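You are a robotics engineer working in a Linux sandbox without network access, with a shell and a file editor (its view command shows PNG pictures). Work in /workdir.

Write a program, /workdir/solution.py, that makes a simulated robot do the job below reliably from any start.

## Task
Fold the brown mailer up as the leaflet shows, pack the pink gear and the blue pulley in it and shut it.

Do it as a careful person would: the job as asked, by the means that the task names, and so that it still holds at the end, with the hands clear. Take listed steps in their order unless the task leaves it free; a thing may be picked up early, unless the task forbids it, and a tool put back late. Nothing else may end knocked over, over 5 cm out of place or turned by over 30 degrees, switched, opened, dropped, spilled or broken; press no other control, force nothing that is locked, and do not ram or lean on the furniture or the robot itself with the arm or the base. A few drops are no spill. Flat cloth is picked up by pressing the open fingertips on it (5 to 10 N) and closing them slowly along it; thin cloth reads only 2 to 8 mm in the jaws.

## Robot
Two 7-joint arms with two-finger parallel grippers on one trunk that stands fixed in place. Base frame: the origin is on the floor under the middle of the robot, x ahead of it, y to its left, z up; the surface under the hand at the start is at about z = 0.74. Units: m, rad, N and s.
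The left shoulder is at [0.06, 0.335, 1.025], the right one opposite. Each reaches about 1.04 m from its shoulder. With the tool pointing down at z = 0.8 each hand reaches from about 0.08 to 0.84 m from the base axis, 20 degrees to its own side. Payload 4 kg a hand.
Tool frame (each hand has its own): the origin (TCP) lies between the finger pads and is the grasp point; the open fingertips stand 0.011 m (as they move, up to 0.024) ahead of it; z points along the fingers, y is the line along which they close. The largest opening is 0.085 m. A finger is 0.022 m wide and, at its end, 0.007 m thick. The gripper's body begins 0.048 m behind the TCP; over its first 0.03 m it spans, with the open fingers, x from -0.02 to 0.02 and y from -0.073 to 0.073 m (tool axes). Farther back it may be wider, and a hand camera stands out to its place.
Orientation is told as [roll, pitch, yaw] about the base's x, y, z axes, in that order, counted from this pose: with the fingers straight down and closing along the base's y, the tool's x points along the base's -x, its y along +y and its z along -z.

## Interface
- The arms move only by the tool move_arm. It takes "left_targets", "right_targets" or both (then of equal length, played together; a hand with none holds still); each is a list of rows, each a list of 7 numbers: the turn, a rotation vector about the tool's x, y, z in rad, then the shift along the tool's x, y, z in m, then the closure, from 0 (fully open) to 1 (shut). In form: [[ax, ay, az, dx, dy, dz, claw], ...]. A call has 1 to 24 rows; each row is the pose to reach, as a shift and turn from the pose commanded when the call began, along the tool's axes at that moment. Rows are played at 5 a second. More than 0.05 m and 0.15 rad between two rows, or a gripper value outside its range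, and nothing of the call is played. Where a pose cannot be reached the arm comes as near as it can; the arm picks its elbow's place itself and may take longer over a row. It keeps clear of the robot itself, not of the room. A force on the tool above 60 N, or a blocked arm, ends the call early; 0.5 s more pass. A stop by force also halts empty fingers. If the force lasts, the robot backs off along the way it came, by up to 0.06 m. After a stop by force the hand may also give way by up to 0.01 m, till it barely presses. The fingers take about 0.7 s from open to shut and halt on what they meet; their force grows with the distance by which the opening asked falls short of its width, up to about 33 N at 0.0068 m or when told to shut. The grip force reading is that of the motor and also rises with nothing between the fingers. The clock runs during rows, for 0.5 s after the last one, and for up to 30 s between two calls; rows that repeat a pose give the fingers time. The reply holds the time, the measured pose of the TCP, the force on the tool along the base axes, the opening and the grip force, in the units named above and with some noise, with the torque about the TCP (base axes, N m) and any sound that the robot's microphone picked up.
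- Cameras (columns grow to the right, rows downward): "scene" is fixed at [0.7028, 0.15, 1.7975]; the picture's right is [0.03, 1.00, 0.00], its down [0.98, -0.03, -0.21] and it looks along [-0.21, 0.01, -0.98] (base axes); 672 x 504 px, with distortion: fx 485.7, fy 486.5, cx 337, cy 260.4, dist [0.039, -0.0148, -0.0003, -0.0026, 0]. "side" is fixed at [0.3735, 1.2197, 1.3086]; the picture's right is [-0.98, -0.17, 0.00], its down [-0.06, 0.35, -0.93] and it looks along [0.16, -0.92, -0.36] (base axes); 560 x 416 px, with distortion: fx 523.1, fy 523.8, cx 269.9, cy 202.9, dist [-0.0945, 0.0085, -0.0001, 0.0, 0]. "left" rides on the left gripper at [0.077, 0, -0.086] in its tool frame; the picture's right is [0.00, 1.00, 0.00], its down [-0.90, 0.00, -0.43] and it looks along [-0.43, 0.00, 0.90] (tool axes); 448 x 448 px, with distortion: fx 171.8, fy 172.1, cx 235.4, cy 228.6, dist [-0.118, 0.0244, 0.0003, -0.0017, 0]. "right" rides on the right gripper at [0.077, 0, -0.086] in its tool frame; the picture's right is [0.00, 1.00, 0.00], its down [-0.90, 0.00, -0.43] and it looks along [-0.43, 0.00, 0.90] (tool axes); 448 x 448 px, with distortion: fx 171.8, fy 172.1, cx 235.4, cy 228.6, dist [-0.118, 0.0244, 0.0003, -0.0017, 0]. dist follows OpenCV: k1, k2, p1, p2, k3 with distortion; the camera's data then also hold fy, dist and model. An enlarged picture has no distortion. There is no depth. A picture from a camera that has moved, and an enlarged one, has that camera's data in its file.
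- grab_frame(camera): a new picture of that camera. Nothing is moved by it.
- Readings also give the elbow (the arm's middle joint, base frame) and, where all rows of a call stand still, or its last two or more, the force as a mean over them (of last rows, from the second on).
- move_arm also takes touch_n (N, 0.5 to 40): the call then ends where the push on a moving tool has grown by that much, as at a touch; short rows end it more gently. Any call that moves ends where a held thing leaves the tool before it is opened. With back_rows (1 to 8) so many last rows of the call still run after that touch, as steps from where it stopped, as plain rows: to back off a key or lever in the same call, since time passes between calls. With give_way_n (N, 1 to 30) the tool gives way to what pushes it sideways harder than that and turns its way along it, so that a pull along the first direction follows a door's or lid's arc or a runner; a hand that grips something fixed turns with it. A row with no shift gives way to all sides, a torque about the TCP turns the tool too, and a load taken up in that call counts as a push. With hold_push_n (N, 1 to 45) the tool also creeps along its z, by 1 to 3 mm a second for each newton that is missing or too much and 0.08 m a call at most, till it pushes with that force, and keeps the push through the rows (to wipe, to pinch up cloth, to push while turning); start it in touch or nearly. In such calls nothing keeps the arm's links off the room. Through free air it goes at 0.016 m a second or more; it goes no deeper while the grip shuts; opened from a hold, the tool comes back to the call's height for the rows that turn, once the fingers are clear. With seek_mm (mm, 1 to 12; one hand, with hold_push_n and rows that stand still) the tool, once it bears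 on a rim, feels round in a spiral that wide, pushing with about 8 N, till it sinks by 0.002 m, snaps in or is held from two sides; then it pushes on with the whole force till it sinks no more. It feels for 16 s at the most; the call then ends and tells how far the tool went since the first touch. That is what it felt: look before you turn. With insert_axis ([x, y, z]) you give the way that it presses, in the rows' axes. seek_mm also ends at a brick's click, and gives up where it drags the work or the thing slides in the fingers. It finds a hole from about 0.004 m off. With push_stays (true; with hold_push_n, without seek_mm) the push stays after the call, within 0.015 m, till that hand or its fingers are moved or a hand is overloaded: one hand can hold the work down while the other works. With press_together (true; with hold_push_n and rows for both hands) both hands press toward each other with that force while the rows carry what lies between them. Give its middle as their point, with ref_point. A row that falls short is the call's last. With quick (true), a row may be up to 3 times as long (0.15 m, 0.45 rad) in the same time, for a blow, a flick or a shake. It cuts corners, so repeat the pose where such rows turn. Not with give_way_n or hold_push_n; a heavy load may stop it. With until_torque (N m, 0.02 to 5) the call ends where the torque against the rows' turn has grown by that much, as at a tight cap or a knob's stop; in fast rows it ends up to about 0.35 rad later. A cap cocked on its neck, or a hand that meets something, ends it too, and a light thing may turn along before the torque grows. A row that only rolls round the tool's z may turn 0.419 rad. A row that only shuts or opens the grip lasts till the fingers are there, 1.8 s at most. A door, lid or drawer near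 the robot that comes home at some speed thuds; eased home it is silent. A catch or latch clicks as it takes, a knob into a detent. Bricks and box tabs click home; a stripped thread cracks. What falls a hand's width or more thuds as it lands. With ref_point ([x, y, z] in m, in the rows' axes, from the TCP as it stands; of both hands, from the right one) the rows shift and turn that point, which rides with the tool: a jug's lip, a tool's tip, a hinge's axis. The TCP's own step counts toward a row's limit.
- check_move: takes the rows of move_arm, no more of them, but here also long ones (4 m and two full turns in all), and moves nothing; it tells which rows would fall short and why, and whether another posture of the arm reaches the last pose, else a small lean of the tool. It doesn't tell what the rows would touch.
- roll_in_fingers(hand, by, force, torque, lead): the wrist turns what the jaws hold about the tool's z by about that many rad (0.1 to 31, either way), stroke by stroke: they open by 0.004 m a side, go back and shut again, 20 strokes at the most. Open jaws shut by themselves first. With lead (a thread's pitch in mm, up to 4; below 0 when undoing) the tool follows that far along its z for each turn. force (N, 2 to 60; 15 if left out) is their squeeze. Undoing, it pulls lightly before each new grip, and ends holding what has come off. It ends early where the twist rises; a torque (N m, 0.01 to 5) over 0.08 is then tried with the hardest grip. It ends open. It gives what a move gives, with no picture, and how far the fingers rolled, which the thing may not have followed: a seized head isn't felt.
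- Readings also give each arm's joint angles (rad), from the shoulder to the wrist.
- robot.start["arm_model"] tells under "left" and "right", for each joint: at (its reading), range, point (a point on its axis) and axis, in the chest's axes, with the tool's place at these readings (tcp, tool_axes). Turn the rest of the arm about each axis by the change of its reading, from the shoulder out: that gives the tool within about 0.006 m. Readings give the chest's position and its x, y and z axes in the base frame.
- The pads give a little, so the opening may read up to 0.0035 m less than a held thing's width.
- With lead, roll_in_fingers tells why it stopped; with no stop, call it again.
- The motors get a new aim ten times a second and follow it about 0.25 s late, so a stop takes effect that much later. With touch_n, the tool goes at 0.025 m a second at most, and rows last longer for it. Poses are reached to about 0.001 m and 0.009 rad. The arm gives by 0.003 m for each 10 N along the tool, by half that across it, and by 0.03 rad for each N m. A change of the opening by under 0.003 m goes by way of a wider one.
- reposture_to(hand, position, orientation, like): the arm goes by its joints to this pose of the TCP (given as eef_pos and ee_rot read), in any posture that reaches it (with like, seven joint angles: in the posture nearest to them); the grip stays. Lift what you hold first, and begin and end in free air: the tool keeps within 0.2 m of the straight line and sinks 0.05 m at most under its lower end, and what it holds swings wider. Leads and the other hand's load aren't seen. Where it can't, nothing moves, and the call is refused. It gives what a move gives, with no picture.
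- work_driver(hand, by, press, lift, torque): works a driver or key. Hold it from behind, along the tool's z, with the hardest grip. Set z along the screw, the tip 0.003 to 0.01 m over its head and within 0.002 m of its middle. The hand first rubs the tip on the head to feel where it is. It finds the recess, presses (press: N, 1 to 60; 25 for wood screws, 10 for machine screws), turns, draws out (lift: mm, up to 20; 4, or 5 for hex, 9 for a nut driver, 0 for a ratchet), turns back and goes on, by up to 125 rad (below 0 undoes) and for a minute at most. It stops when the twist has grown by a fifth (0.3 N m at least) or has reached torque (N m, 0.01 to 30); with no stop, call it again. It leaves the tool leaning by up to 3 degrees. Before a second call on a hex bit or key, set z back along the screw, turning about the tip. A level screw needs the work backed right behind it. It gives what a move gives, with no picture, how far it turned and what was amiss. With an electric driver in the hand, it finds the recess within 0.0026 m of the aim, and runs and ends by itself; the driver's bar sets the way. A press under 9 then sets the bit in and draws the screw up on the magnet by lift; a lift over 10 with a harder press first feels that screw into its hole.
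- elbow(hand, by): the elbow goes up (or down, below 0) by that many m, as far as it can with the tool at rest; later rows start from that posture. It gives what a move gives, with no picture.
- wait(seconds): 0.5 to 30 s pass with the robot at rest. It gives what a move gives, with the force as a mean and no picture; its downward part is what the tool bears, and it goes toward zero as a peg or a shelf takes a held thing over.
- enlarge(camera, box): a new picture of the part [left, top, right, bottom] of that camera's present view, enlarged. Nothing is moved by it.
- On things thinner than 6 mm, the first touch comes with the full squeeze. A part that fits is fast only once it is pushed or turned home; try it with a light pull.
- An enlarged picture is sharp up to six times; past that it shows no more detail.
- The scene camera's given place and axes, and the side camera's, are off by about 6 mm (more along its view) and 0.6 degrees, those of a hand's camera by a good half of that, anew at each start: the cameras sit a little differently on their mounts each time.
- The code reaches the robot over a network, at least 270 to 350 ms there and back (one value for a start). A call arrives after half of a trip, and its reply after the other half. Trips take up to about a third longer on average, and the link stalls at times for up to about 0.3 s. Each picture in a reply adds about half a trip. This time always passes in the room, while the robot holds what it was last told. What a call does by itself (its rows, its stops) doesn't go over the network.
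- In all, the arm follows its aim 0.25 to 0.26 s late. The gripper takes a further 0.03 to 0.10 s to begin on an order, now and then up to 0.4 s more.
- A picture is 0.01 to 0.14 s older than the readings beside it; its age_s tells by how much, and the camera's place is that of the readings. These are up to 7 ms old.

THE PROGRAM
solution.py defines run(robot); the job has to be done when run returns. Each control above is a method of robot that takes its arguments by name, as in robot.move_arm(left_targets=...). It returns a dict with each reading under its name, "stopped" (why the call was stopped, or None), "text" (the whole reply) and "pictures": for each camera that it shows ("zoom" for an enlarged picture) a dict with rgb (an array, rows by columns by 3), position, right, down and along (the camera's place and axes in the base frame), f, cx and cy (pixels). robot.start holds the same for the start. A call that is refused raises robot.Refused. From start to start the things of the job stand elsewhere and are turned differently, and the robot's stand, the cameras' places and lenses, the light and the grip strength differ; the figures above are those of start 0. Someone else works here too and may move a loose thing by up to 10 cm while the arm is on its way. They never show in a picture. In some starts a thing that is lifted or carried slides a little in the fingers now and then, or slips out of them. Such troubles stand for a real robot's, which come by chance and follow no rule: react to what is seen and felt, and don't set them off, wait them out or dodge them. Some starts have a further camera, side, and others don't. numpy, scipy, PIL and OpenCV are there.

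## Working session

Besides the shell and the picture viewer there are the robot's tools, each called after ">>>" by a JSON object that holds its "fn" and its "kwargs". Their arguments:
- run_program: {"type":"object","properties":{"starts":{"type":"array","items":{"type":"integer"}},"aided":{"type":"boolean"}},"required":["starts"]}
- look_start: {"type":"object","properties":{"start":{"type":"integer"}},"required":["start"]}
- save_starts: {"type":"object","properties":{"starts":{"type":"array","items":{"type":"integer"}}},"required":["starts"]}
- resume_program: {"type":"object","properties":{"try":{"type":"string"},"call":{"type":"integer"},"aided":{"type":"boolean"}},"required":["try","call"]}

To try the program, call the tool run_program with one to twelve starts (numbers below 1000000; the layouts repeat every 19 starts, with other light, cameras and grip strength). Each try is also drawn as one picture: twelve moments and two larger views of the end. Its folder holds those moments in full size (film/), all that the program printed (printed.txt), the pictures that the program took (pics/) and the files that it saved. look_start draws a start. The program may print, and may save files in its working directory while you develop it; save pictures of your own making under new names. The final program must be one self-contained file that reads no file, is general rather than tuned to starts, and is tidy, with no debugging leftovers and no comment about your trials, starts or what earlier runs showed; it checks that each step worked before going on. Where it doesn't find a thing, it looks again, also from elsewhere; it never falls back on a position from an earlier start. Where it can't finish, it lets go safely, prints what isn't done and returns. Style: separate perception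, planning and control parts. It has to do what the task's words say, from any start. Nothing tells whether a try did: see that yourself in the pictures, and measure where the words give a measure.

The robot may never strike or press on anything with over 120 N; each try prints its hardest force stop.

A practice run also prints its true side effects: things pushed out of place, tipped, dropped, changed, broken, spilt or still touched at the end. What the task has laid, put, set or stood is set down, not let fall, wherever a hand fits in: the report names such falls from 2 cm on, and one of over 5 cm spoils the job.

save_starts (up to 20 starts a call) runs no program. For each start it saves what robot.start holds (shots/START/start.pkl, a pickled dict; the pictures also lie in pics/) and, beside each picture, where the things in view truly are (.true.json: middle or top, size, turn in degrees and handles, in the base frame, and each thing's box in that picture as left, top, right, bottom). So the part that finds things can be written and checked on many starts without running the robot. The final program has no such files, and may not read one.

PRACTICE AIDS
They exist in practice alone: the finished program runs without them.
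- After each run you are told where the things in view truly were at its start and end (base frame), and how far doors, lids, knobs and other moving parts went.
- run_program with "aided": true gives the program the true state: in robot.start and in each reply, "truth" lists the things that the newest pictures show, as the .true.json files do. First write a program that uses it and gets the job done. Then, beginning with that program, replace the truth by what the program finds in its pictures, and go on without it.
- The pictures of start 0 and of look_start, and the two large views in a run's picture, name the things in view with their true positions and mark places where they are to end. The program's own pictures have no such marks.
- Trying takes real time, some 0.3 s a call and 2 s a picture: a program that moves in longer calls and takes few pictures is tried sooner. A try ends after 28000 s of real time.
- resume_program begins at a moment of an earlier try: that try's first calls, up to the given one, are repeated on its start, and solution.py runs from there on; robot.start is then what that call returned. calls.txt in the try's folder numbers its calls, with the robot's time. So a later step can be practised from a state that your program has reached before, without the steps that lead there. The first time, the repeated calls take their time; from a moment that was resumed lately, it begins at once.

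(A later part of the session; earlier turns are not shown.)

```bash
cd /workdir/my; cat src/c_planning.py src/d_control.py
```

```text
# ======================================================================================
# Planning: hand poses, in the mailer's frame unless a function says otherwise
# ======================================================================================

TIP = vec(11, 7.5)                                       # half the width and thickness of the shut fingertips
OFF_LID = turn(EX, 6, (0, -8, 40))                       # keeps the wrist clear of the upright lid
FAR_SPOTS = (((-182, 0), (182, 0)), ((0, -82), (0, 238)), ((-106, -78), (102, 172)), ((106, -78), (-102, 172)))
PART_SPAN, PART_HOLD = 74, 38                            # openings to go round a part and to hold it
SQUARE = -90                                             # the mailer's yaw with its front toward the robot
SHORTEST_SPAN, LONGEST_SPAN = 250, 712                   # from a shoulder to its wrist


def arm_span(s, hand):
    """In the base frame: from the shoulder to the wrist."""
    return hand((0, 0, -333)) - shoulder(s)


def reaches(s, hand):
    return SHORTEST_SPAN < np.linalg.norm(arm_span(s, hand)) < LONGEST_SPAN


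def pointing(tip, back, camera, w=0, at=(0, 0, 0)):
    """The hand with its point `at` on `tip`, its wrist toward `back` and its camera toward `camera`."""
    z = -unit(back)
    x = unit(camera - z * (z @ camera))
    R = np.column_stack([x, np.cross(z, x), z])
    return Frame(R, np.asarray(tip, float) - R @ np.asarray(at, float), w)


def touching(point, normal, back, camera):
    """The shut fingers with their foremost corner on a surface that has this normal."""
    facing = np.clip(pointing(point, back, camera).R.T @ normal / .2, -1, 1)
    return pointing(point, back, camera, 0, at=(*(-TIP * facing[:2]), 0))


def pushing(panel, x, y, gap, back, camera):
    """The shut fingers `gap` off the outer face of a panel, at the point (x, y) of the flat blank."""
    return touching(panel((x, y, -gap)), -panel.R[:, 2], back, camera)


def straddling(a, b, back, camera):
    """The open fingers with their tips on the points a and b."""
    axis = np.cross(camera, b - a)
    return pointing((a + b) / 2, axis * np.sign(axis @ back), camera, np.linalg.norm(b - a))


def outward(s, lean):
    return vec(s * sin(lean), 0, cos(lean))


def rolled(s, angle, edge):
    """The mailer with side s raised, tipped about a line `edge` to the other side of its middle."""
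    return turn(EY, -s * angle, (-s * edge, 0, 1.5))


def hand_yaw(s, angle):
    """In the base frame: the camera's side of a hand that is turned inward from the robot by this angle."""
    return vec(-cos(angle), s * sin(angle), 0)


def standing_by(s, mat, aside=330):
    """In the base frame: beside the mat, where the arm hides nothing on it."""
    return pointing((400, mat[1] / 2 - s * aside, mat[2] + 250), EZ, hand_yaw(s, 10), 60)


def surveying(s):
    return pointing((s * 200, -25, 150), outward(s, 30), -EY)


def pressing(s, point, lean, twist=15):
    """In the base frame: the shut fingers on a level surface, leaning to their own side."""
    return touching(point, EZ, vec(0, -s * sin(lean), cos(lean)), hand_yaw(s, twist))


def next_stroke(blank, goal):
    """In the base frame: the spots of the blank that the hands press, and the poses they drag it through.

    The spots lie on two opposite flaps. The blank is first slid into place and then turned.
    """
    angle, slide = wrap(goal.yaw - blank.yaw), goal(BLANK_MIDDLE) - blank(BLANK_MIDDLE)
    distance = np.linalg.norm(slide)
    if distance > 30:
        angle, slide = 0, slide * min(1.2, 110 / distance)
    strokes = []
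    for a, b in FAR_SPOTS:
        for left, right in ((vec(*a, CARD), vec(*b, CARD)), (vec(*b, CARD), vec(*a, CARD))):
            x, y, _ = blank.R @ (left - right)
            slant = np.degrees(np.arctan2(-x, y))
            if abs(slant) < 46:
                stroke = np.clip(slant + angle * 1.25, -46, 46) - slant
                strokes.append((abs(stroke) - abs(slant) / 100, stroke, {LEFT: left, RIGHT: right}))
    _, stroke, spots = max(strokes, key=lambda entry: entry[0])
    return spots, [turned(blank.moved(slide * k), stroke * k) for k in np.linspace(0, 1, 2 + int(abs(stroke) / 8))[1:]]


def prying_pose(blank, mat):
    """In the base frame: which hand is to raise the front wall, and how the blank has to lie for it."""
    s = RIGHT if abs(wrap(blank.yaw)) <= 90 else LEFT
    yaw = SQUARE + s * np.clip(s * wrap(blank.yaw - SQUARE - 90 * s) + 90, 65, 75)
    middle = vec(min(mat[0] - 30, mat[0] / 2 + 285), mat[1], mat[2])
    return s, lying(*(middle - turn(EZ, yaw)(BLANK_MIDDLE)), yaw)


def turned(pose, angle):
    """In the base frame: the blank turned about its middle."""
    return pose * turn(EZ, angle, BLANK_MIDDLE)


def working_pose(mat):
    """In the base frame: where the mailer stands once its back wall is up."""
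    return lying(max(475, mat[0] - 138), mat[1], mat[2], SQUARE)


def parking_place(s, mat):
    """In the base frame: the mat's far corner."""
    return vec(min(mat[0] + 155, 790), mat[1] - s * 255, mat[2])


def in_the_way(part, blank, goal, mat):
    """In the base frame: whether the turning blank or the hands beside it could touch a part."""
    middles = np.linspace(blank(BLANK_MIDDLE), goal(BLANK_MIDDLE), 9)
    swept = np.linalg.norm((middles - part)[:, :2], axis=1).min() < BLANK_RADIUS + PART_WIDTH / 2 + 8
    beside = abs(part[1] - mat[1]) < 285 and part[0] < max(working_pose(mat).t[0] + 100, middles[-1, 0] + 130)
    return swept or beside


def prying(s, y, z, lean=0, depth=0):
    """The fingers' flat side against the front wall's edge, which meets it `depth` behind the tip."""
    return pointing((s * 27, y, z), vec(0, -sin(lean), cos(lean)), EY, at=(TIP[0], 0, -depth))


def front_edge(angle, press):
    return -FLOOR_Y - WALL * cos(angle) + press, WALL * sin(angle)


def on_front(s, angle, gap=0):
    return pushing(crease('front', angle), s * 27, -FLOOR_Y - 42, gap, vec(0, -sin(32), cos(32)), EY)


def before_front(s, angle, gap=0):
    return pushing(crease('front', angle), s * 55, -FLOOR_Y - 45, gap, outward(s, 50), -EY)


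def front_grip(s, angle, slant, w=0):
    back = vec(s * sin(slant), -cos(slant), 0)
    return crease('front', angle) * pointing((s * 45, -FLOOR_Y - 31 - slant / 6, CARD / 2), back, -s * EX, w)


def front_slant(s, pose, angle):
    """How far the hand has to lean along the front wall for its arm to reach across."""
    return next((slant for slant in range(0, 24, 4) if reaches(s, pose * front_grip(s, angle, slant).backed(75))), 24)


def back_grip(s, angle, w=0):
    return crease('back', angle) * pointing((s * 64, FLOOR_Y + 33, CARD / 2), vec(s * cos(25), sin(25), 0), EY, w)


def beside_back(s):
    """The open hand around the flat back wall of the tipped mailer."""
    return rolled(s, 16, 130) * back_grip(s, 0, 40).backed(2)


def turn_for_back(s, pose):
    """How far to turn the blank: till it lies square, or further till this hand reaches its back wall."""
    angles = [wrap(SQUARE - pose.yaw) - s * extra for extra in range(0, 41, 5)]
    return next((a for a in angles if reaches(s, turned(pose, a) * beside_back(s).backed(110))), angles[-1])


def side_grip(s, w=0, z=30):
    return OFF_LID * pointing((s * 85, -8, z), EZ, -EY, w)


def on_ear(s, wall, wall_angle, angle, gap=0):
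    panel = crease(wall, wall_angle) * crease((wall + ' ear', s), angle)
    return pushing(panel, s * (EAR_X + 32), 80 if wall == 'back' else -80, gap, outward(s, 50), -EY)


def side_frame(s, outer, bend):
    """The inner wall of a side that is raised by `outer` and bent over its top by `bend`."""
    return crease(('outer', s), outer) * crease(('top', s), min(bend, 90)) * crease(('inner', s), max(bend - 90, 0))


def inner_grip(s, outer, bend=0, w=0):
    return side_frame(s, outer, bend) * pointing((s * 165, 0, CARD / 2), s * EX, -EY, w)


def on_inner(s, outer, bend, gap=0, lean=50):
    return OFF_LID * pushing(side_frame(s, outer, bend), s * (INNER_X + 34), -8, gap, outward(s, lean), -EY)


def beside_wall(s, x, z, lean, w):
    """The open hand over a side, with the tip of its outer finger at (x, z)."""
    return OFF_LID * pointing((s * x, -8, z), outward(s, lean), -EY, w, at=(0, -s * w / 2, 0))


def over_ridge(s, slope, reach):
    """One finger holds the outer wall upright; the other bears on the inner wall, which points at `slope`."""
    outer = vec(s * (OUTER_X + 2.5), -8, 32)
    inner = vec(s * (85.7 + reach * cos(slope) + 2 * sin(slope)), -8, 66.3 + reach * sin(slope) - 2 * cos(slope))
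    return OFF_LID * straddling(outer, inner, outward(s, 40), -EY)


def on_ridge(s, gap=0):
    return OFF_LID * pointing((s * 83, -8, 64.5 + gap), EZ, -EY)


def part_grip(place, camera, w):
    """In the base frame: the fingers around a part that stands at this place."""
    return pointing(place + 4 * EZ, EZ * cos(10) + camera * sin(10), camera, w)


def past_the_wing(s, hand):
    """A low way for a hand that holds a part: out beyond the lid's wing, and on to the mailer's side."""
    x, y, z = hand.t
    x = s * max(s * x, 235 if hand.R[1, 0] < -.9 else 280)
    return [Frame(hand.R, (x, y, z), hand.w), part_grip(vec(x, y, z - 4), -EY, hand.w),
            part_grip(vec(s * 225, -15, z - 4), -EY, hand.w)]


def packed_grip(s, w):
    """The fingers around a part in the mailer; they lean inward to clear the side wall."""
    place = vec(s * 31, -8, CARD)
    return turn(EY, -s * 11, place - s * EX * PART_WIDTH / 2) * part_grip(place + .5 * EZ, -EY, w)


def clearance(hand, points):
    spheres = robot_spheres(hand, hand((0, 0, -400)), LEFT)[:-9]
    return (np.linalg.norm(points[:, None] - spheres[:, :3], axis=2) - spheres[:, 3]).min()


def best_camera_side(s, place, mailer_points, mat):
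    """In the base frame: how to turn the hand to clear the mailer and what stands around the mat."""
    x, y = MAT_SIZE / 2 + 15
    fence = np.concatenate([np.linspace(mat + a, mat + b, 60) for z in (25, 50) for a, b in (
        ((-x, -y, z), (x, -y, z)), ((x, -y, z), (x, y, z)), ((x, y, z), (-x, y, z)))])
    obstacles = np.vstack([fence, mailer_points[mailer_points[:, 2] > mat[2] + 2 * CARD]])
    sides = [hand_yaw(s, angle) for angle in (0, 35, 60, 90, 120, 145, 180, 215, 250)]
    grips = [part_grip(place, side, PART_SPAN) for side in sides]
    room = [min(clearance(grip, obstacles), 5) - 20 * (not reaches(s, grip) or not reaches(s, grip.moved(EZ * 65)))
            for grip in grips]
    return sides[int(np.argmax(room))]


def lid_frame(angle=0):
    return crease('back', 89) * crease('lid', angle)


def lid_grip(s, w=0):
    return lid_frame() * pointing((s * 62, 178, CARD / 2), vec(s * cos(25), sin(25), 0), EY, w)


def on_wing(s, angle, gap=0):
    swing, reach = np.interp(angle, (0, 90, 170), (-10, 0, 25)), np.interp(angle, (30, 90), (43, 32))
    back = vec(s * cos(20) * cos(swing), sin(20), cos(20) * sin(swing))
    return lid_frame() * pushing(crease(('wing', s), angle), s * (WING_X + reach), 175, gap, back, EY)


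def over_wing(s, lid, angle, gap=0):
    """One finger behind the lid and one on the wing, which is folded by this angle."""
    x, y, front = crease(('wing', s), angle)((s * (WING_X + 30), 186, -gap))
    rear = -2 - gap / 2
    return lid_frame(lid) * pointing((x, y, (front + rear) / 2), vec(s * cos(12), sin(12), 0), EY, front - rear)


def on_tuck(s, lid, angle, gap=0):
    return pushing(lid_frame(lid) * crease('tuck', angle), -s * 14, LID_Y + 30, gap, outward(s, 48), -EY)


def on_lid(s, lid, gap=0):
    return pushing(lid_frame(lid), 0, 192, gap, outward(s, 30), -EY)


# ======================================================================================
# Control: the two arms, in the base frame
# ======================================================================================

FINGERS_DOWN = np.diag([-1.0, 1.0, -1.0])
MAX_OPENING = 85.0
POSTURE = [-.65, .45, -1.1, 1.7, .42, 1.3, 2.45]         # elbow out, and most of the wrist's turn ahead


class Setback(Exception):
    """A step did not work out."""


def tip_ahead(w):
    """How far the fingertips stand ahead of the TCP at this opening."""
    return np.sqrt(57.5 ** 2 - (max(w, 0) / 2 - 5.7) ** 2) - 33.5


def tcp(hand):
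    return hand.backed(tip_ahead(hand.w)).t / 1000


def clear_of_shoulder(s, hand):
    """The pose, shifted level if need be, so that the elbow needn't fold further than it can."""
    arm = arm_span(s, hand)
    level = np.hypot(*arm[:2])
    lack = np.sqrt(max(SHORTEST_SPAN ** 2 - arm[2] ** 2, level ** 2)) - level
    return hand.moved(arm * (1, 1, 0) * lack / level)


def tilt_to(back):
    axis = np.cross(EZ, back)
    return turn(axis, np.degrees(np.arccos(np.clip(back[2], -1, 1)))).R if axis @ axis > 1e-12 else np.eye(3)


def wrist_blend(s, a, b, share):
    """A pose between a and b that turns the wrist the way round that its joint allows."""
    def twist(hand):
        camera = tilt_to(-hand.R[:, 2]).T @ hand.R[:, 0]
        return (np.degrees(np.arctan2(s * camera[1], -camera[0])) + 45) % 360 - 45

    back = unit(-a.R[:, 2] * (1 - share) - b.R[:, 2] * share)
    R = tilt_to(back) @ turn(EZ, -s * (twist(a) * (1 - share) + twist(b) * share)).R @ FINGERS_DOWN
    return Frame(R, a.t + (b.t - a.t) * share, a.w + (b.w - a.w) * share)


def twist_between(s, a, b):
    poses = [wrist_blend(s, a, b, share) for share in np.linspace(0, 1, 7)]
    return 6 * max(angle_between(p, q) for p, q in zip(poses, poses[1:]))


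class Arms:
    """Plays ways of hand poses. `aim` holds the pose that each hand was last told."""

    def __init__(self, robot):
        self.robot, self.reading = robot, robot.start
        self.aim = {s: Frame(w=min(self.opening(s), MAX_OPENING)) for s in SIDES}
        self.settle(*SIDES)

    def value(self, s, name):
        return np.asarray(self.reading[f'{NAME[s]}_{name}'], float)

    def opening(self, s):
        return float(self.value(s, 'opening')) * 1000

    def force(self, s):
        return self.value(s, 'force')

    def elbow(self, s):
        return self.value(s, 'elbow') * 1000

    def measured(self, s):
        R = Rotation.from_euler('xyz', self.value(s, 'ee_rot')).as_matrix() @ FINGERS_DOWN
        w = self.opening(s)
        return Frame(R, self.value(s, 'eef_pos') * 1000 + R[:, 2] * tip_ahead(w), w)

    def settle(self, *sides):
        """Take the measured poses as the commanded ones, as is true of a hand that touches nothing."""
        for s in sides:
            hand, w = self.measured(s), self.aim[s].w
            self.aim[s] = hand.backed(tip_ahead(hand.w) - tip_ahead(w)).opened(w)

    def leaning_on(self, s, hand, force):
        """The pose to command so that the springy arm bears this force with its hand at `hand`."""
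        reach = unit((hand.t - shoulder(s)) * (1, 1, 0))
        give = np.diag([.72, .72, .52]) + .17 * (np.outer(reach, EZ) + np.outer(EZ, reach))
        return hand.moved(-give @ force)

    def bear(self, hands, force):
        """Press the hands, which are to touch a surface at these poses, on it with this force."""
        self.move({s: [hand.moved(unit(force) * 6), self.leaning_on(s, hand, force)] for s, hand in hands.items()}, 5)
        for _ in range(6):
            lack = {s: force - self.force(s) for s in hands}
            if all(np.linalg.norm(f) < 2 + .1 * np.linalg.norm(force) for f in lack.values()):
                return
            self.move({s: [self.leaning_on(s, self.aim[s], .8 * f)] for s, f in lack.items()}, 4)
        raise Setback('the fingers found nothing to press on')

    def call(self, control, **arguments):
        try:
            self.reading = control(**arguments)
        except self.robot.Refused as refusal:
            raise Setback(f'a move was refused: {refusal}') from None
        return self.reading['stopped']

    def wait(self, seconds):
        self.call(self.robot.wait, seconds=seconds)

    def reposture(self, s, hand):
        """Go to a pose through free air by the arm's joints, and end in its usual posture."""
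        hand = hand.opened(self.aim[s].w)
        angles = Rotation.from_matrix(hand.R @ FINGERS_DOWN).as_euler('xyz')
        stop = self.call(self.robot.reposture_to, hand=NAME[s], position=tcp(hand).tolist(),
                         orientation=angles.tolist(), like=POSTURE)
        self.aim[s] = hand
        if stop:
            self.settle(s)
            raise Setback(stop)

    def rows(self, ways, step, spin):
        """The hands' ways, waypoint by waypoint, in rows of at most `step` and `spin`."""
        rows, last = {s: [] for s in ways}, self.aim
        for i in range(max(map(len, ways.values()))):
            legs = {s: (last[s], clear_of_shoulder(s, way[min(i, len(way) - 1)])) for s, way in ways.items()}
            count = int(np.ceil(max(max(1, np.linalg.norm(b.t - a.t) / step, twist_between(s, a, b) / spin,
                                        abs(b.w - a.w) / 25) for s, (a, b) in legs.items()) - 1e-6))
            for s, (a, b) in legs.items():
                rows[s] += [wrist_blend(s, a, b, (j + 1) / count) for j in range(count)]
            last = {s: b for s, (_, b) in legs.items()}
        return rows

    def move(self, ways, step=40, spin=7.5):
        """Play the hands' ways together. Where a call ends early but harmlessly, go on from there."""
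        rows, hitches = self.rows(ways, step, spin), 0
        while any(rows.values()):
            done, hitch = self.play({s: poses[:24] for s, poses in rows.items()})
            rows = {s: poses[done:] for s, poses in rows.items()}
            hitches += hitch
            if hitches > 6:
                raise Setback('an arm cannot follow its way')
            if hitch and any(rows.values()):
                rows = self.rows({s: poses[1:] or poses for s, poses in rows.items()}, step, spin)

    def play(self, rows):
        """One call of the robot. Gives the number of rows that were played, and whether it ended early."""
        targets = {}
        for s, poses in rows.items():
            start, axes = tcp(self.aim[s]), self.aim[s].R.T
            targets[f'{NAME[s]}_targets'] = [
                [*Rotation.from_matrix(axes @ hand.R).as_rotvec().tolist(),
                 *(axes @ (tcp(hand) - start)).tolist(), float(np.clip(1 - hand.w / MAX_OPENING, 0, 1))]
                for hand in poses]
        stop, count = self.call(self.robot.move_arm, **targets), len(next(iter(rows.values())))
        limits = {s: re.search(NAME[s] + ' hand out of reach.*', self.reading['text']) for s in rows}
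        for note in filter(None, [stop, *[limit and limit.group() for limit in limits.values()]]):
            count = min([count, *map(int, re.findall(r'row (\d+)', note)[:1])])
        for s, poses in rows.items():
            self.aim[s] = poses[count - 1]
        short = [s for s in rows if np.linalg.norm(self.measured(s).t - self.aim[s].t) > 35
                 or angle_between(self.measured(s), self.aim[s]) > 10]
        self.settle(*[s for s in rows if stop or limits[s] or s in short])
        if stop and 'left the tool' not in stop:
            raise Setback(stop)
        if short and not stop:
            raise Setback(f'the {NAME[short[0]]} hand fell short of its pose')
        return count, bool(stop or any(limits.values()))
```

```bash
cd /workdir/my; sed -n 1,330p src/e_job.py
```

```text
# ======================================================================================
# The job
# ======================================================================================

PARTS = {'pink gear': LEFT, 'blue pulley': RIGHT}        # with their places in the mailer
SURE = .5                                                # share of the outline that has to agree
BACK_HELD = 86                                           # keeps the lid's wings off a rising side
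FLAT, RAISED, BENT, CURLED, CAUGHT = range(5)
SIDE_STAGES = ((0, 0, 0), (50, 0, 0), (50, 45, 5), (50, 45, 60), (90, 83, 96))


def side_folds(s, stage):
    return dict(zip((('outer', s), ('top', s), ('inner', s)), SIDE_STAGES[stage]))


def require(condition, complaint):
    if not condition:
        raise Setback(complaint)


class Job:
    """The steps of the job. Each may be run again after a setback, once the hands have let go."""

    def __init__(self, robot):
        self.arms = Arms(robot)
        self.eyes = Eyes(robot, self.arms)
        self.pose, self.folds = None, {}                 # of the mailer
        self.places = {}                                 # of the parts
        self.prier = RIGHT                               # the hand that pries the front wall up
        self.grips = {}                                  # hand -> what it holds

    # ---- moving, in the mailer's frame

    def go(self, s, *way, **pace):
        self.go_both({s: way}, **pace)

    def go_both(self, ways, **pace):
        self.arms.move({s: [self.pose * hand for hand in way] for s, way in ways.items()}, **pace)

    def hand(self, s):
        return self.pose.inv() * self.arms.aim[s]

    def force(self, s):
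        return self.pose.R.T @ self.arms.force(s)

    def pinch(self, s, hand, reach, what):
        """Bring the open fingers round a panel from `reach` away, and shut them on it."""
        self.go(s, hand.backed(reach))
        self.go(s, hand, step=13)
        require(np.linalg.norm(self.force(s)) < 12, f'the fingers struck the {what}')
        self.grips[s] = what
        self.go(s, hand.opened(0), hand.opened(0))
        require(self.holds(s), f'the fingers missed the {what}')

    def pinch_tipped(self, s, hand, reach, what, level):
        """Pinch a panel that the other hand has lifted; after a miss, that hand sinks toward `level`."""
        try:
            self.pinch(s, hand, reach, what)
        except Setback:
            self.release(s, hand.w, reach + 30)
            start = self.arms.aim[-s]
            for share in (.25, .5, .75, 1):
                if self.force(-s)[2] < 4:
                    self.arms.move({-s: [wrist_blend(-s, start, self.pose * level, share)]})
            raise

    def holds(self, s):
        return self.arms.opening(s) > .8

    def check_grips(self):
        for s, what in self.grips.items():
            require(self.holds(s), f'the {what} slipped out of the fingers')

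    def release(self, s, w=32, reach=80):
        hand = self.hand(s).opened(w)
        self.go(s, hand, hand)
        self.grips.pop(s, None)
        self.go(s, hand.backed(reach), step=20)

    def carry_mailer(self, s, goal):
        """Slide the mailer, which this hand holds, to a new pose."""
        grip = self.hand(s)
        self.arms.move({s: [goal * grip]}, 15, 4)
        self.pose = goal
        self.check_grips()

    def let_go(self, s):
        if self.grips.get(s) in PARTS:
            self.set_down(s, self.eyes.mat[2])
        elif s in self.grips:
            self.release(s, 70 if abs(self.hand(s).R[2, 1]) < .5 else 32, 110)
        elif self.height(s) < 230:
            self.arms.move({s: [self.arms.aim[s].backed(60)]}, 15)

    def height(self, s):
        return self.arms.aim[s].t[2] - self.eyes.mat[2]

    def stand_by(self, *sides, aside=330):
        self.arms.move({s: [self.arms.aim[s].moved(EZ * max(240 - self.height(s), 0)),
                            standing_by(s, self.eyes.mat, aside)] for s in sides})

    # ---- looking

    def locate(self, views):
        """Fit the mailer to the views. Gives how far it is from where it was thought to be."""
        fit = fit_mailer(views, self.pose, self.folds)
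        if fit[2] < SURE + .2:
            guess = search_mailer(views, self.pose, self.folds, 150, range(-40, 41, 5))
            fit = max(fit, fit_mailer(views, guess, self.folds), key=lambda fit: fit[2])
        pose, folds, agreement, _ = fit
        require(agreement > SURE, 'the mailer does not look as expected')
        shift = np.linalg.norm(pose.t - self.pose.t) + 2 * abs(wrap(pose.yaw - self.pose.yaw))
        self.pose, self.folds = pose, folds
        return shift

    def look(self):
        return self.locate(self.eyes.views())

    def which(self, choices, lead=0):
        """Look which of these states of some creases is so, and take it over."""
        views = self.eyes.views()
        for _ in range(2):
            choice = likeliest(views, self.pose, [{**self.folds, **folds} for folds in choices], lead)
            self.folds.update(choices[choice])
            if self.locate(views) < 6:
                break
        return choice

    def gauge(self, name, angles):
        self.which([{name: angle} for angle in angles])
        return self.folds[name]

    def hover(self, ways):
        """Bring the hands near the mailer, and follow it if it has been moved meanwhile."""
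        for moves in range(4):
            self.go_both(ways)
            if self.look() < 12:
                return moves
        raise Setback('the mailer does not stay in place')

    def seek(self, name):
        """Where a part stands on the table: looked for from where the hands are, then from elsewhere."""
        mat = self.eyes.mat
        for lookout in (None, (0, 0), (-70, 160), (170, 160), (-70, -60), (170, -60)):
            if lookout:
                self.stand_by(*SIDES)
                self.arms.move({s: [standing_by(s, mat).moved(vec(lookout[0], s * lookout[1], 0))] for s in SIDES})
            near = self.places.get(name, mat)
            for view in sorted(self.eyes.views(), key=lambda view: np.linalg.norm(view.mount.t - near)):
                place = find_part(view, name, mat[2], near, 600 if lookout or name not in self.places else 150)
                if place is not None:
                    self.places[name] = place
                    return place
        raise Setback(f'the {name} is not to be seen')

    def survey(self):
        for s in SIDES:
            self.arms.reposture(s, standing_by(s, self.eyes.mat))
        for shift in ((0, 0, 0), (-120, 0, 60), (120, 0, 100)):
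            self.arms.move({s: [standing_by(s, self.eyes.mat).moved(vec(*shift))] for s in SIDES})
            views = self.eyes.views()
            self.eyes.take_bearings(views)
            guess = search_mailer(views, lying(*self.eyes.mat, 0), {}, 350, range(0, 360, 5))
            if self.calibrate(views, guess):
                return
        raise Setback('the blank is not to be seen')

    def calibrate(self, views, guess):
        """Fit the cameras' mounts along with the flat blank."""
        pose, _, agreement, errors = fit_mailer(views, guess, {}, calibrate=True)
        if agreement > SURE:
            self.pose = lying(*pose.t[:2], self.eyes.mat[2], pose.yaw)
            self.eyes.errors.update(errors)
        return agreement > SURE

    # ---- the parts

    def pick_up(self, name):
        """Gives the hand that then holds the part, just above the table."""
        mat, place = self.eyes.mat, self.seek(name)
        s = LEFT if place[1] > (mat if not self.folds else self.pose.t)[1] else RIGHT
        for _ in range(4):
            camera = best_camera_side(s, place, self.pose(rim_points(self.folds)[0]), mat)
            above = part_grip(place, camera, PART_SPAN).moved(EZ * 65)
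            high = EZ * (175 if np.linalg.norm((above.t - self.arms.aim[s].t)[:2]) > 25 and self.folds else 0)
            self.arms.move({s: [self.arms.aim[s].moved(EZ * max(65 + high[2] - self.height(s), 0)),
                                above.moved(high), above]})
            before, place = place, self.seek(name)
            if np.linalg.norm(place - before) < 15 and self.height(s) < 100:
                break
        else:
            raise Setback(f'the {name} does not stay in place')
        grip = part_grip(place, camera, PART_SPAN)
        self.arms.move({s: [grip.moved(EZ * 30), grip]}, 12)
        require(self.arms.force(s)[2] < 8, f'the fingers landed on the {name}')
        self.grips[s] = name
        self.arms.move({s: [grip.opened(PART_HOLD)] * 4 + [grip.opened(PART_HOLD).moved(EZ * 12)]}, 8)
        self.check_part(s)
        return s

    def check_part(self, s):
        if self.arms.opening(s) < PART_HOLD + 3:
            raise Setback(f'the {self.grips.pop(s)} is not between the fingers')

    def set_down(self, s, z, w=PART_SPAN):
        """Lower the part that this hand holds onto a surface at height z, and leave it there."""
        hand = self.arms.aim[s]
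        hand = hand.moved(EZ * (z + 4 - hand.t[2]))
        for above in (18, 9, 0):
            if self.arms.force(s)[2] < 4 and self.arms.aim[s].t[2] > hand.t[2] + above:
                self.arms.move({s: [hand.moved(EZ * above)]}, 12)
        hand = self.arms.aim[s]
        self.arms.move({s: [hand.opened(w)] * 3 + [hand.opened(w).moved(EZ * 70)]}, 20)
        self.places[self.grips.pop(s)] = hand.t - 4 * EZ

    def park(self, name):
        """Take a part round the blank to the far corner of the mat."""
        s = self.pick_up(name)
        hand, goal = self.arms.aim[s], parking_place(s, self.eyes.mat)
        self.arms.move({s: [hand.moved((goal - hand.t) * (1, 1, 0))]}, 25)
        self.check_part(s)
        self.set_down(s, goal[2])
        self.stand_by(s)

    def pack(self, name):
        slot = PARTS[name]
        self.stand_by(*SIDES)
        if self.is_packed(name):
            return
        s = self.pick_up(name)
        grip = packed_grip(slot, PART_HOLD)
        self.go(s, *past_the_wing(s, self.hand(s)), step=25)
        self.check_part(s)
        self.look()
        self.go(s, grip.moved(vec(s * 150 - grip.t[0], -15 - grip.t[1], 85)), grip.moved(EZ * 85), step=25)
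        self.check_part(s)
        self.go(s, grip.moved(EZ * 12), step=14)
        require(np.linalg.norm(self.force(s)) < 10, f'the {name} struck the mailer')
        self.go(s, grip.moved(EZ), grip.moved(EY * 29 + EZ), step=5)
        free = grip.moved(EY * 29).opened(57)
        self.go(s, free, free, free, free.moved(EZ * 30), step=10)
        self.grips.pop(s)
        self.go(s, free.moved(EZ * 110 - EY * 15), surveying(s))
        require(self.is_packed(name), f'the {name} is not seen in the mailer')

    def is_packed(self, name):
        views = self.eyes.views()
        self.locate(views)
        return any(lies_in(view, name, self.pose) for view in views)

    # ---- the blank

    def lay_ready(self):
        """Clear the way, then slide and turn the blank till a hand can get at its front wall."""
        self.look()
        self.prier, goal = prying_pose(self.pose, self.eyes.mat)
        for name in PARTS:
            if in_the_way(self.seek(name), self.pose, goal, self.eyes.mat):
                self.park(name)

        def fingers(pose, spots, z=0):
            return {s: pressing(s, pose(spot) + z * EZ, 20) for s, spot in spots.items()}

        for _ in range(9):
            slide = goal(BLANK_MIDDLE) - self.pose(BLANK_MIDDLE)
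            if abs(wrap(goal.yaw - self.pose.yaw)) < 8 and np.linalg.norm(slide) < 30:
                return
            spots, way = next_stroke(self.pose, goal)
            self.arms.move({s: [hand] for s, hand in fingers(self.pose, spots, 70).items()})
            if self.look() > 12:
                continue
            touch = fingers(self.pose, spots)
            self.arms.move({s: [hand.moved(EZ * 15)] for s, hand in touch.items()})
            self.arms.bear(touch, 8 * EZ)
            sunk = {s: self.arms.aim[s].t - touch[s].t for s in SIDES}
            self.arms.move({s: [fingers(pose, spots)[s].moved(sunk[s]) for pose in way] for s in SIDES}, 14)
            self.arms.move({s: [fingers(way[-1], spots, z)[s] for z in (5, 70)] for s in SIDES}, 25)
            self.pose = way[len(way) * 3 // 4]
            self.look()
        raise Setback('the blank does not follow the fingers')

    def lift_front_wall(self):
        """One hand holds the floor down while the other pries the front wall up and pushes it over."""
        s = self.prier

        def holder(z):
            return self.pose.inv() * pressing(-s, self.pose((s * 27, 16, z)), 25, 262)

        above = {s: [prying(s, -135, 110)], -s: [holder(90)]}
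        if self.folds:
            self.go_both(above)
            self.gauge('front', (0, 10, 20, 35, 50, 70, 88))
        else:
            views = self.eyes.views()
            if not self.hover(above):
                self.calibrate(views + self.eyes.views(), self.pose)
        angle = self.folds.setdefault('front', 0)
        if angle > 45:
            return
        self.go_both({s: [prying(s, -122, 40), prying(s, -122, 8)], -s: [holder(15)]})
        self.arms.bear({-s: self.pose * holder(CARD)}, self.pose.R @ (0, 4, 28))
        floor = self.feel_mat(s)
        if angle < 5:
            self.pry(s, floor, 0, 30, 14)
            require(self.force(s)[1] < -3, 'the front wall slipped off the finger')
            self.go(s, prying(s, -120, 28), prying(s, -120, 6), step=10)
            angle = 8
        self.pry(s, floor, angle, max(42, angle + 10), 10)
        self.go(s, prying(s, -75, 36, 20), *[on_front(s, a) for a in range(70, 121, 10)], step=6)
        self.arms.wait(1)
        self.go(s, *[on_front(s, a) for a in (100, 80)], on_front(s, 62, 10), step=12)
        self.go_both({s: [on_front(s, 62, 10).backed(90)], -s: [holder(8), holder(90)]}, step=20)
        require(self.gauge('front', (0, 20, 35, 50, 65, 80)) > 45, 'the front wall does not stay up')

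    def feel_mat(self, s):
        """The height at which the prying finger grazes the mat."""
        for z in (-2, -4.5, -7):
            self.go(s, prying(s, -120, z), step=3)
            if self.force(s)[2] > 3:
                return self.pose.inv()(self.arms.measured(s).t)[2]
        raise Setback('the finger does not reach the mat')

    def pry(self, s, floor, start, end, force):
        """Press the finger against the front wall's edge and lift that by friction."""
        y, depth = front_edge(start, 0)
        self.go(s, prying(s, -120, floor - .3), step=4)
        press = .61 * force
        for _ in range(4):
            self.go(s, prying(s, y + press, floor - .3), step=3)
            lack = force + self.force(s)[1]
```

```bash
cd /workdir/my; sed -n 331,650p src/e_job.py
```

```text
            if abs(lack) < 2:
                break
            press += .55 * lack
        else:
            raise Setback('the finger does not find the front wall')
        tilt = .7 * (start > 0)
        self.go(s, *[prying(s, *front_edge(a, press), (a - start) * tilt, depth).moved(EZ * (floor - .3))
                     for a in np.linspace(start, end, 10)[1:]])

    def stand_front_wall(self):
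        """Bend the front wall so far over that it springs back to upright, and keep hold of it."""
        s = -self.prier
        self.stand_by(-s, aside=540)
        slant = front_slant(s, self.pose, self.folds['front'])
        self.hover({s: [front_grip(s, self.folds['front'], slant, 36).backed(75)]})
        angle = self.folds['front']
        self.pinch(s, front_grip(s, angle, slant, 36), 60, 'front wall')
        if angle < 77:
            self.go(s, *[front_grip(s, a, slant).moved(-EZ) for a in np.linspace(angle, 157, 10)], spin=5)
            self.folds.update({('front ear', k): -15 for k in SIDES})
            self.arms.wait(3)
            angle = 157
        self.go(s, *[front_grip(s, a, slant).moved(-EZ) for a in np.linspace(angle, 88, 6)], spin=6)
        self.folds['front'] = 88
        self.check_grips()

    def raise_back_wall(self):
        """Tip the mailer by its front wall, so that the other hand can take the back wall and turn it up."""
        s = -self.prier
        if self.folds.get('back', 0) > 45:
            return self.steady_back_wall(-s)
        if s not in self.grips:
            self.stand_front_wall()
        grip, angle = self.hand(s), turn_for_back(-s, self.pose)
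        self.arms.move({s: [turned(self.pose, a) * grip for a in np.linspace(0, angle, 12)[1:]]}, 15, 5)
        self.pose = turned(self.pose, angle)
        self.go(-s, surveying(-s))
        self.look()
        grip = self.hand(s)

        def tipped(roll):
            return rolled(-s, roll, 130) * crease('front', -roll / 3) * grip

        rolls = (13, 10, 7, 4, 2, 0)
        beside = beside_back(-s)
        self.go_both({s: [tipped(r) for r in (6, 12, 16)], -s: [beside.backed(110).moved(EZ * 40)]}, spin=6)
        self.pinch_tipped(-s, beside, 65, 'back wall', grip)
        self.go_both({s: [tipped(r) for r in rolls],
                      -s: [rolled(-s, r, 130) * back_grip(-s, (16 - r) * 4) for r in rolls]}, spin=4)
        self.go(-s, back_grip(-s, 75), back_grip(-s, 85), spin=5)
        self.folds['back'] = 60
        self.release(s, reach=60)
        self.go(s, surveying(s))
        self.go(-s, *[back_grip(-s, a) for a in (100, 110, 120, 130)], spin=4)
        self.arms.wait(3)
        self.go(-s, *[back_grip(-s, a) for a in (118, 102, BACK_HELD)], spin=5)
        self.folds['back'] = BACK_HELD
        self.check_grips()
        self.look()

    # ---- the sides

    def steady_back_wall(self, s):
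        if s not in self.grips:
            self.go_both({k: [surveying(k)] for k in SIDES})
            angle = self.gauge('back', (45, 60, 75, 88))
            self.go(s, back_grip(s, angle, 36).backed(110).moved(EZ * 30))
            self.pinch(s, back_grip(s, angle, 36), 90, 'back wall')
            self.go(s, back_grip(s, BACK_HELD), spin=3)
            self.folds['back'] = BACK_HELD

    def steady_side_wall(self, s):
        if s not in self.grips:
            self.hover({s: [side_grip(s, 34, 110)]})
            self.pinch(s, side_grip(s, 34), 60, 'side wall')
            self.go(s, self.hand(s).moved(-1.5 * EZ))
        if -s in self.grips:
            self.release(-s, 36, 90)

    def fold_side(self, s):
        """Ears in, wall up, wall rolled over the ears; the other hand holds the mailer."""
        (self.steady_back_wall if s != self.prier else self.steady_side_wall)(-s)
        self.go(s, surveying(s))
        self.carry_mailer(-s, working_pose(self.eyes.mat))
        self.go(s, surveying(s))
        stage = self.side_stage(s)
        if stage < RAISED:
            self.fold_ear(s, 'front', 145)
            self.fold_ear(s, 'back', 150)
            self.go(s, surveying(s).moved(EY * 95))
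            ears = [{('front ear', s): a, ('back ear', s): b} for a in (80, 0) for b in (80, 0)]
            require(self.which(ears, lead=150) == 0, 'an ear does not stay folded')
            self.raise_side(s)
        if stage < BENT:
            self.bend_top(s)
        if stage < CAUGHT:
            self.straighten_front(s)
            self.roll_in(s)

    def side_stage(self, s):
        return self.which([side_folds(s, stage) for stage in range(CAUGHT + 1)])

    def fold_ear(self, s, wall, top):
        def finger(angle, gap=0):
            lift = np.interp(angle, (60, 100), (0, 6))   # keeps the ear's corner off the floor
            return on_ear(s, wall, self.folds[wall] - lift, angle, gap)

        near = finger(min(self.folds.get((wall + ' ear', s), 0), 0), 12)
        self.go(s, near.backed(75), near)
        self.go(s, *map(finger, range(0, 106, 15)), step=10)
        self.go(s, finger(125), finger(top), step=4)
        self.arms.wait(3)
        resistance = np.linalg.norm(self.force(s))
        away = finger(105).moved(EX * s * 25)
        self.go(s, finger(125), finger(105), away, away.backed(70), step=15)
        self.folds[wall + ' ear', s] = 80
        require(resistance < 9, 'an ear has jammed')

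    def raise_side(self, s):
        edge = 130 if s != self.prier else 90
        grip = self.hand(-s)

        def tipped(share):
            return rolled(s, share * 3450 / (215 + edge), edge)

        beside = tipped(1) * inner_grip(s, 0, 10, 44)
        self.go_both({-s: [tipped(1.17) * grip], s: [beside.backed(90)]})
        self.pinch_tipped(s, beside, 90, 'side wall', grip)
        self.go_both({-s: [tipped(.5) * grip, grip],
                      s: [tipped(.5) * inner_grip(s, 10, 10), inner_grip(s, 22, 8)]}, spin=4)
        self.go(s, *[inner_grip(s, a, 4 * (a < 80)) for a in (32, 42, 52, 62, 72, 82, 91)], spin=5)
        self.folds.update(side_folds(s, RAISED))
        self.arms.wait(3)
        self.check_grips()
        self.go(s, *[inner_grip(s, a) for a in (80, 66, 52)])
        self.release(s, 30)
        self.look()

    def bend_top(self, s):
        """Give the top of the side wall a set, so that it turns over there and not lower down."""
        angle = self.folds['outer', s] - 2
        self.go(s, on_inner(s, angle, 0, 22, 70).backed(70), on_inner(s, angle, 0, 16, 70))
        self.go(s, *[on_inner(s, a, 0, 0, lean) for a, lean in ((60, 66), (75, 60), (90, 55))], step=12)
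        self.go(s, *[on_inner(s, 90, bend) for bend in (15, 30, 45, 60, 75, 88)], step=8)
        self.arms.wait(3)
        away = on_inner(s, 55, 55, 6)
        self.go(s, on_inner(s, 90, 60), on_inner(s, 75, 55), away, away.moved(EX * s * 70), step=15)
        self.folds.update(side_folds(s, BENT))
        self.go(s, beside_wall(s, 215, 50, 62, 72))
        self.look()

    def straighten_front(self, s):
        """A wall that leans out lifts its ear, and the side can't close over that."""
        for _ in range(2):
            if self.folds['front'] > 84.5:
                return
            near = before_front(s, self.folds['front'], 12)
            self.go(s, near.backed(130), near)
            self.go(s, before_front(s, 88), before_front(s, 95), step=4)
            self.arms.wait(2)
            self.go(s, near, step=10)
            self.go(s, near.backed(150), beside_wall(s, 215, 50, 62, 72))
            self.folds['front'] = 85
            self.look()

    def roll_in(self, s):
        """Squeeze the inner wall down against the outer one till its tabs click into the floor."""
        self.go(s, beside_wall(s, 215, 50, 62, 72), beside_wall(s, 170, 20, 62, 72))
        self.go(s, beside_wall(s, 128, 24, 62, 72), beside_wall(s, 105, 30, 60, 72), step=10)
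        self.go(s, over_ridge(s, 150, 44), over_ridge(s, 180, 42), over_ridge(s, 210, 41), step=6, spin=4)
        self.go(s, beside_wall(s, 91, 26, 0, 36), beside_wall(s, 91, 14, 0, 33), step=3, spin=4)
        for _ in range(3):
            self.go(s, *[beside_wall(s, 91, 14, 0, w) for w in (28, 24, 20, 16, 12, 8) for _ in range(2)])
            if self.arms.opening(s) < 11.5:
                break
        self.go(s, beside_wall(s, 89.5, 14, 0, 7.5), beside_wall(s, 89.5, 7, 0, 7.5), step=2)
        self.go(s, beside_wall(s, 95, 15, 0, 20), step=3)
        self.go(s, beside_wall(s, 95, 85, 0, 20), on_ridge(s, 20), on_ridge(s, 20), step=25)
        self.arms.bear({s: self.pose * on_ridge(s)}, 8 * EZ)
        self.go(s, on_ridge(s, 60), surveying(s))
        require(self.side_stage(s) == CAUGHT, 'the side wall has not caught')

    def pack_part(self, name):
        for s in list(self.grips):
            self.release(s, 30, 100)
        self.pack(name)

    # ---- the lid

    def fold_wing(self, s):
        self.go(s, on_wing(s, 0, 14).backed(80))
        self.go(s, on_wing(s, 0, 14), step=20)
        self.go(s, *[on_wing(s, a) for a in range(0, 136, 15)], step=10)
        self.go(s, on_wing(s, 150), on_wing(s, 165), step=5)
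        self.arms.wait(3)
        self.go(s, on_wing(s, 140), on_wing(s, 115), on_wing(s, 95, 5), on_wing(s, 95, 5).backed(50), step=15)
        self.folds['wing', s] = 87

    def clamp_wings(self, *sides):
        """Pinch folded wings flat against the lid."""
        def hands(*angles, gap=0):
            return {s: [over_wing(s, self.folds.get('lid', 0), a, gap) for a in angles] for s in sides}

        self.go_both({s: [hand.backed(60)] for s, (hand,) in hands(85, gap=10).items()})
        self.go_both(hands(85, gap=10), step=15)
        self.grips.update({s: 'wing' for s in sides})
        self.go_both(hands(*range(92, 173, 10)), step=5)
        self.go_both({s: [self.hand(s).opened(0)] * 2 for s in sides})
        self.folds.update({('wing', s): 172 for s in sides})
        require(all(self.arms.opening(s) > 3.5 for s in sides), 'the fingers missed the wing')

    def fold_wings(self, s):
        """Fold both wings in; hand s is left holding the lid, with its wing pinched against it."""
        if self.folds.get(('wing', -s), 0) > 60:
            self.clamp_wings(s, -s)
            self.release(-s, 36, 100)
            self.folds['wing', -s] = 90
        else:
            require(self.folds.get('lid', 0) < 15, 'a wing has stayed outside')
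            grip = lid_grip(-s, 70 if ('wing', -s) in self.folds else 36)
            self.hover({-s: [surveying(-s), grip.backed(110)], s: [surveying(s)]})
            self.pinch(-s, grip, 100, 'lid')
            self.fold_wing(s)
            self.clamp_wings(s)
            self.release(-s, 36, 90)
            self.fold_wing(-s)

    def lead_tuck_in(self, s):
        """Bend the tuck flap over and lower the lid till it is behind the front wall. A finger keeps it there."""
        lid, place = self.folds.get('lid', 0), working_pose(self.eyes.mat)
        self.go(-s, surveying(-s).moved(vec(-s * 80, 60, 90)))
        self.carry_mailer(s, lying(place.t[0], s * 60, place.t[2], SQUARE))
        self.go(-s, on_tuck(-s, lid, 0, 20).backed(70))
        require(self.gauge(('wing', -s), (87, 55, 30, 0)) > 70, 'a wing does not stay folded')
        grip = lid_frame(lid).inv() * self.hand(s)
        self.go(-s, on_tuck(-s, lid, 0, 20))
        self.go(-s, *[on_tuck(-s, lid, a) for a in range(0, 121, 15)], step=8)
        self.arms.wait(2)
        angles = [a for a in (10, 20, 30, 40, 50, 55, 60, 63, 67) if a > lid]
        self.go_both({-s: [on_tuck(-s, a, 120) for a in angles], s: [lid_frame(a) * grip for a in angles]},
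                     step=8, spin=4)
        self.folds.update({'lid': 67, 'tuck': 100, ('wing', s): 90})
        away = on_tuck(-s, 67, 100, 12)
        self.go(-s, on_tuck(-s, 67, 105, 3), away, away.moved(EZ * 55), on_lid(-s, 67, 20), step=12)
        self.go(-s, on_lid(-s, 67), step=6)
        self.release(s, 14, 42)
        self.go(s, self.hand(s).backed(40).moved(EZ * 40), surveying(s))
        self.look()

    def lid_angle(self):
        """Look how the lid stands while no hand is on it."""
        self.go_both({s: [surveying(s)] for s in SIDES})
        self.which([{'lid': 90, 'tuck': 90},
                    *[{'lid': lid, 'tuck': tuck} for lid in (0, 20, 40, 55, 70) for tuck in (0, 70)]])
        return self.folds['lid']

    def shut_lid(self):
        s = RIGHT if self.eyes.mat[1] > 0 else LEFT      # the hand that leads the lid
        lid = 0
        if ('wing', s) in self.folds:
            self.folds.update({('wing', k): min(self.folds.get(('wing', k), 0), 90) for k in SIDES})
            lid = self.lid_angle()
            self.gauge(('wing', -s), (87, 55, 30, 0))
        if lid < 58:
            self.fold_wings(s)
            self.lead_tuck_in(s)
        else:
            self.go(-s, on_lid(-s, lid, 30))
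        self.go(-s, *[on_lid(-s, a) for a in (75, 82, 88, 92, 96)], step=4)
        self.arms.wait(3)
        self.go(-s, on_lid(-s, 90, 60), step=10)
        require(self.lid_angle() > 82, 'the lid does not stay shut')

    def steps(self):
        return [('find the blank', self.survey),
                ('lay the blank ready', self.lay_ready),
                ('lift the front wall', self.lift_front_wall),
                ('stand the front and back walls up', self.raise_back_wall),
                ('fold the first side', lambda: self.fold_side(-self.prier)),
                ('fold the second side', lambda: self.fold_side(self.prier)),
                *[(f'pack the {name}', lambda name=name: self.pack_part(name)) for name in PARTS],
                ('shut the lid', self.shut_lid)]

    def attempt(self, what, step, tries=4):
        for _ in range(tries):
            try:
                step()
                return True
            except Setback as setback:
                print(f'Setback while trying to {what}: {setback}.')
                self.withdraw()
        return False

    def withdraw(self):
        """Let go and take the hands away; a hand that is hindered tries the other ways out after the other."""
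        hindered = list(SIDES)
        for turn_number in range(3):
            for s in list(hindered):
                try:
                    if turn_number != 1 or s in self.grips:
                        self.let_go(s)
                    if turn_number == 0 or self.height(s) < 130:
                        self.stand_by(s)
                    self.arms.reposture(s, standing_by(s, self.eyes.mat))
                    hindered.remove(s)
                except Setback as setback:
                    print(f'Setback while letting go: {setback}.')


def run(robot):
    job = Job(robot)
    steps = job.steps()
    while steps and job.attempt(*steps[0]):
        steps.pop(0)
    job.withdraw()
    print('Not done: ' + ', '.join(what for what, _ in steps) + '.' if steps else 'The mailer is packed and shut.')
```

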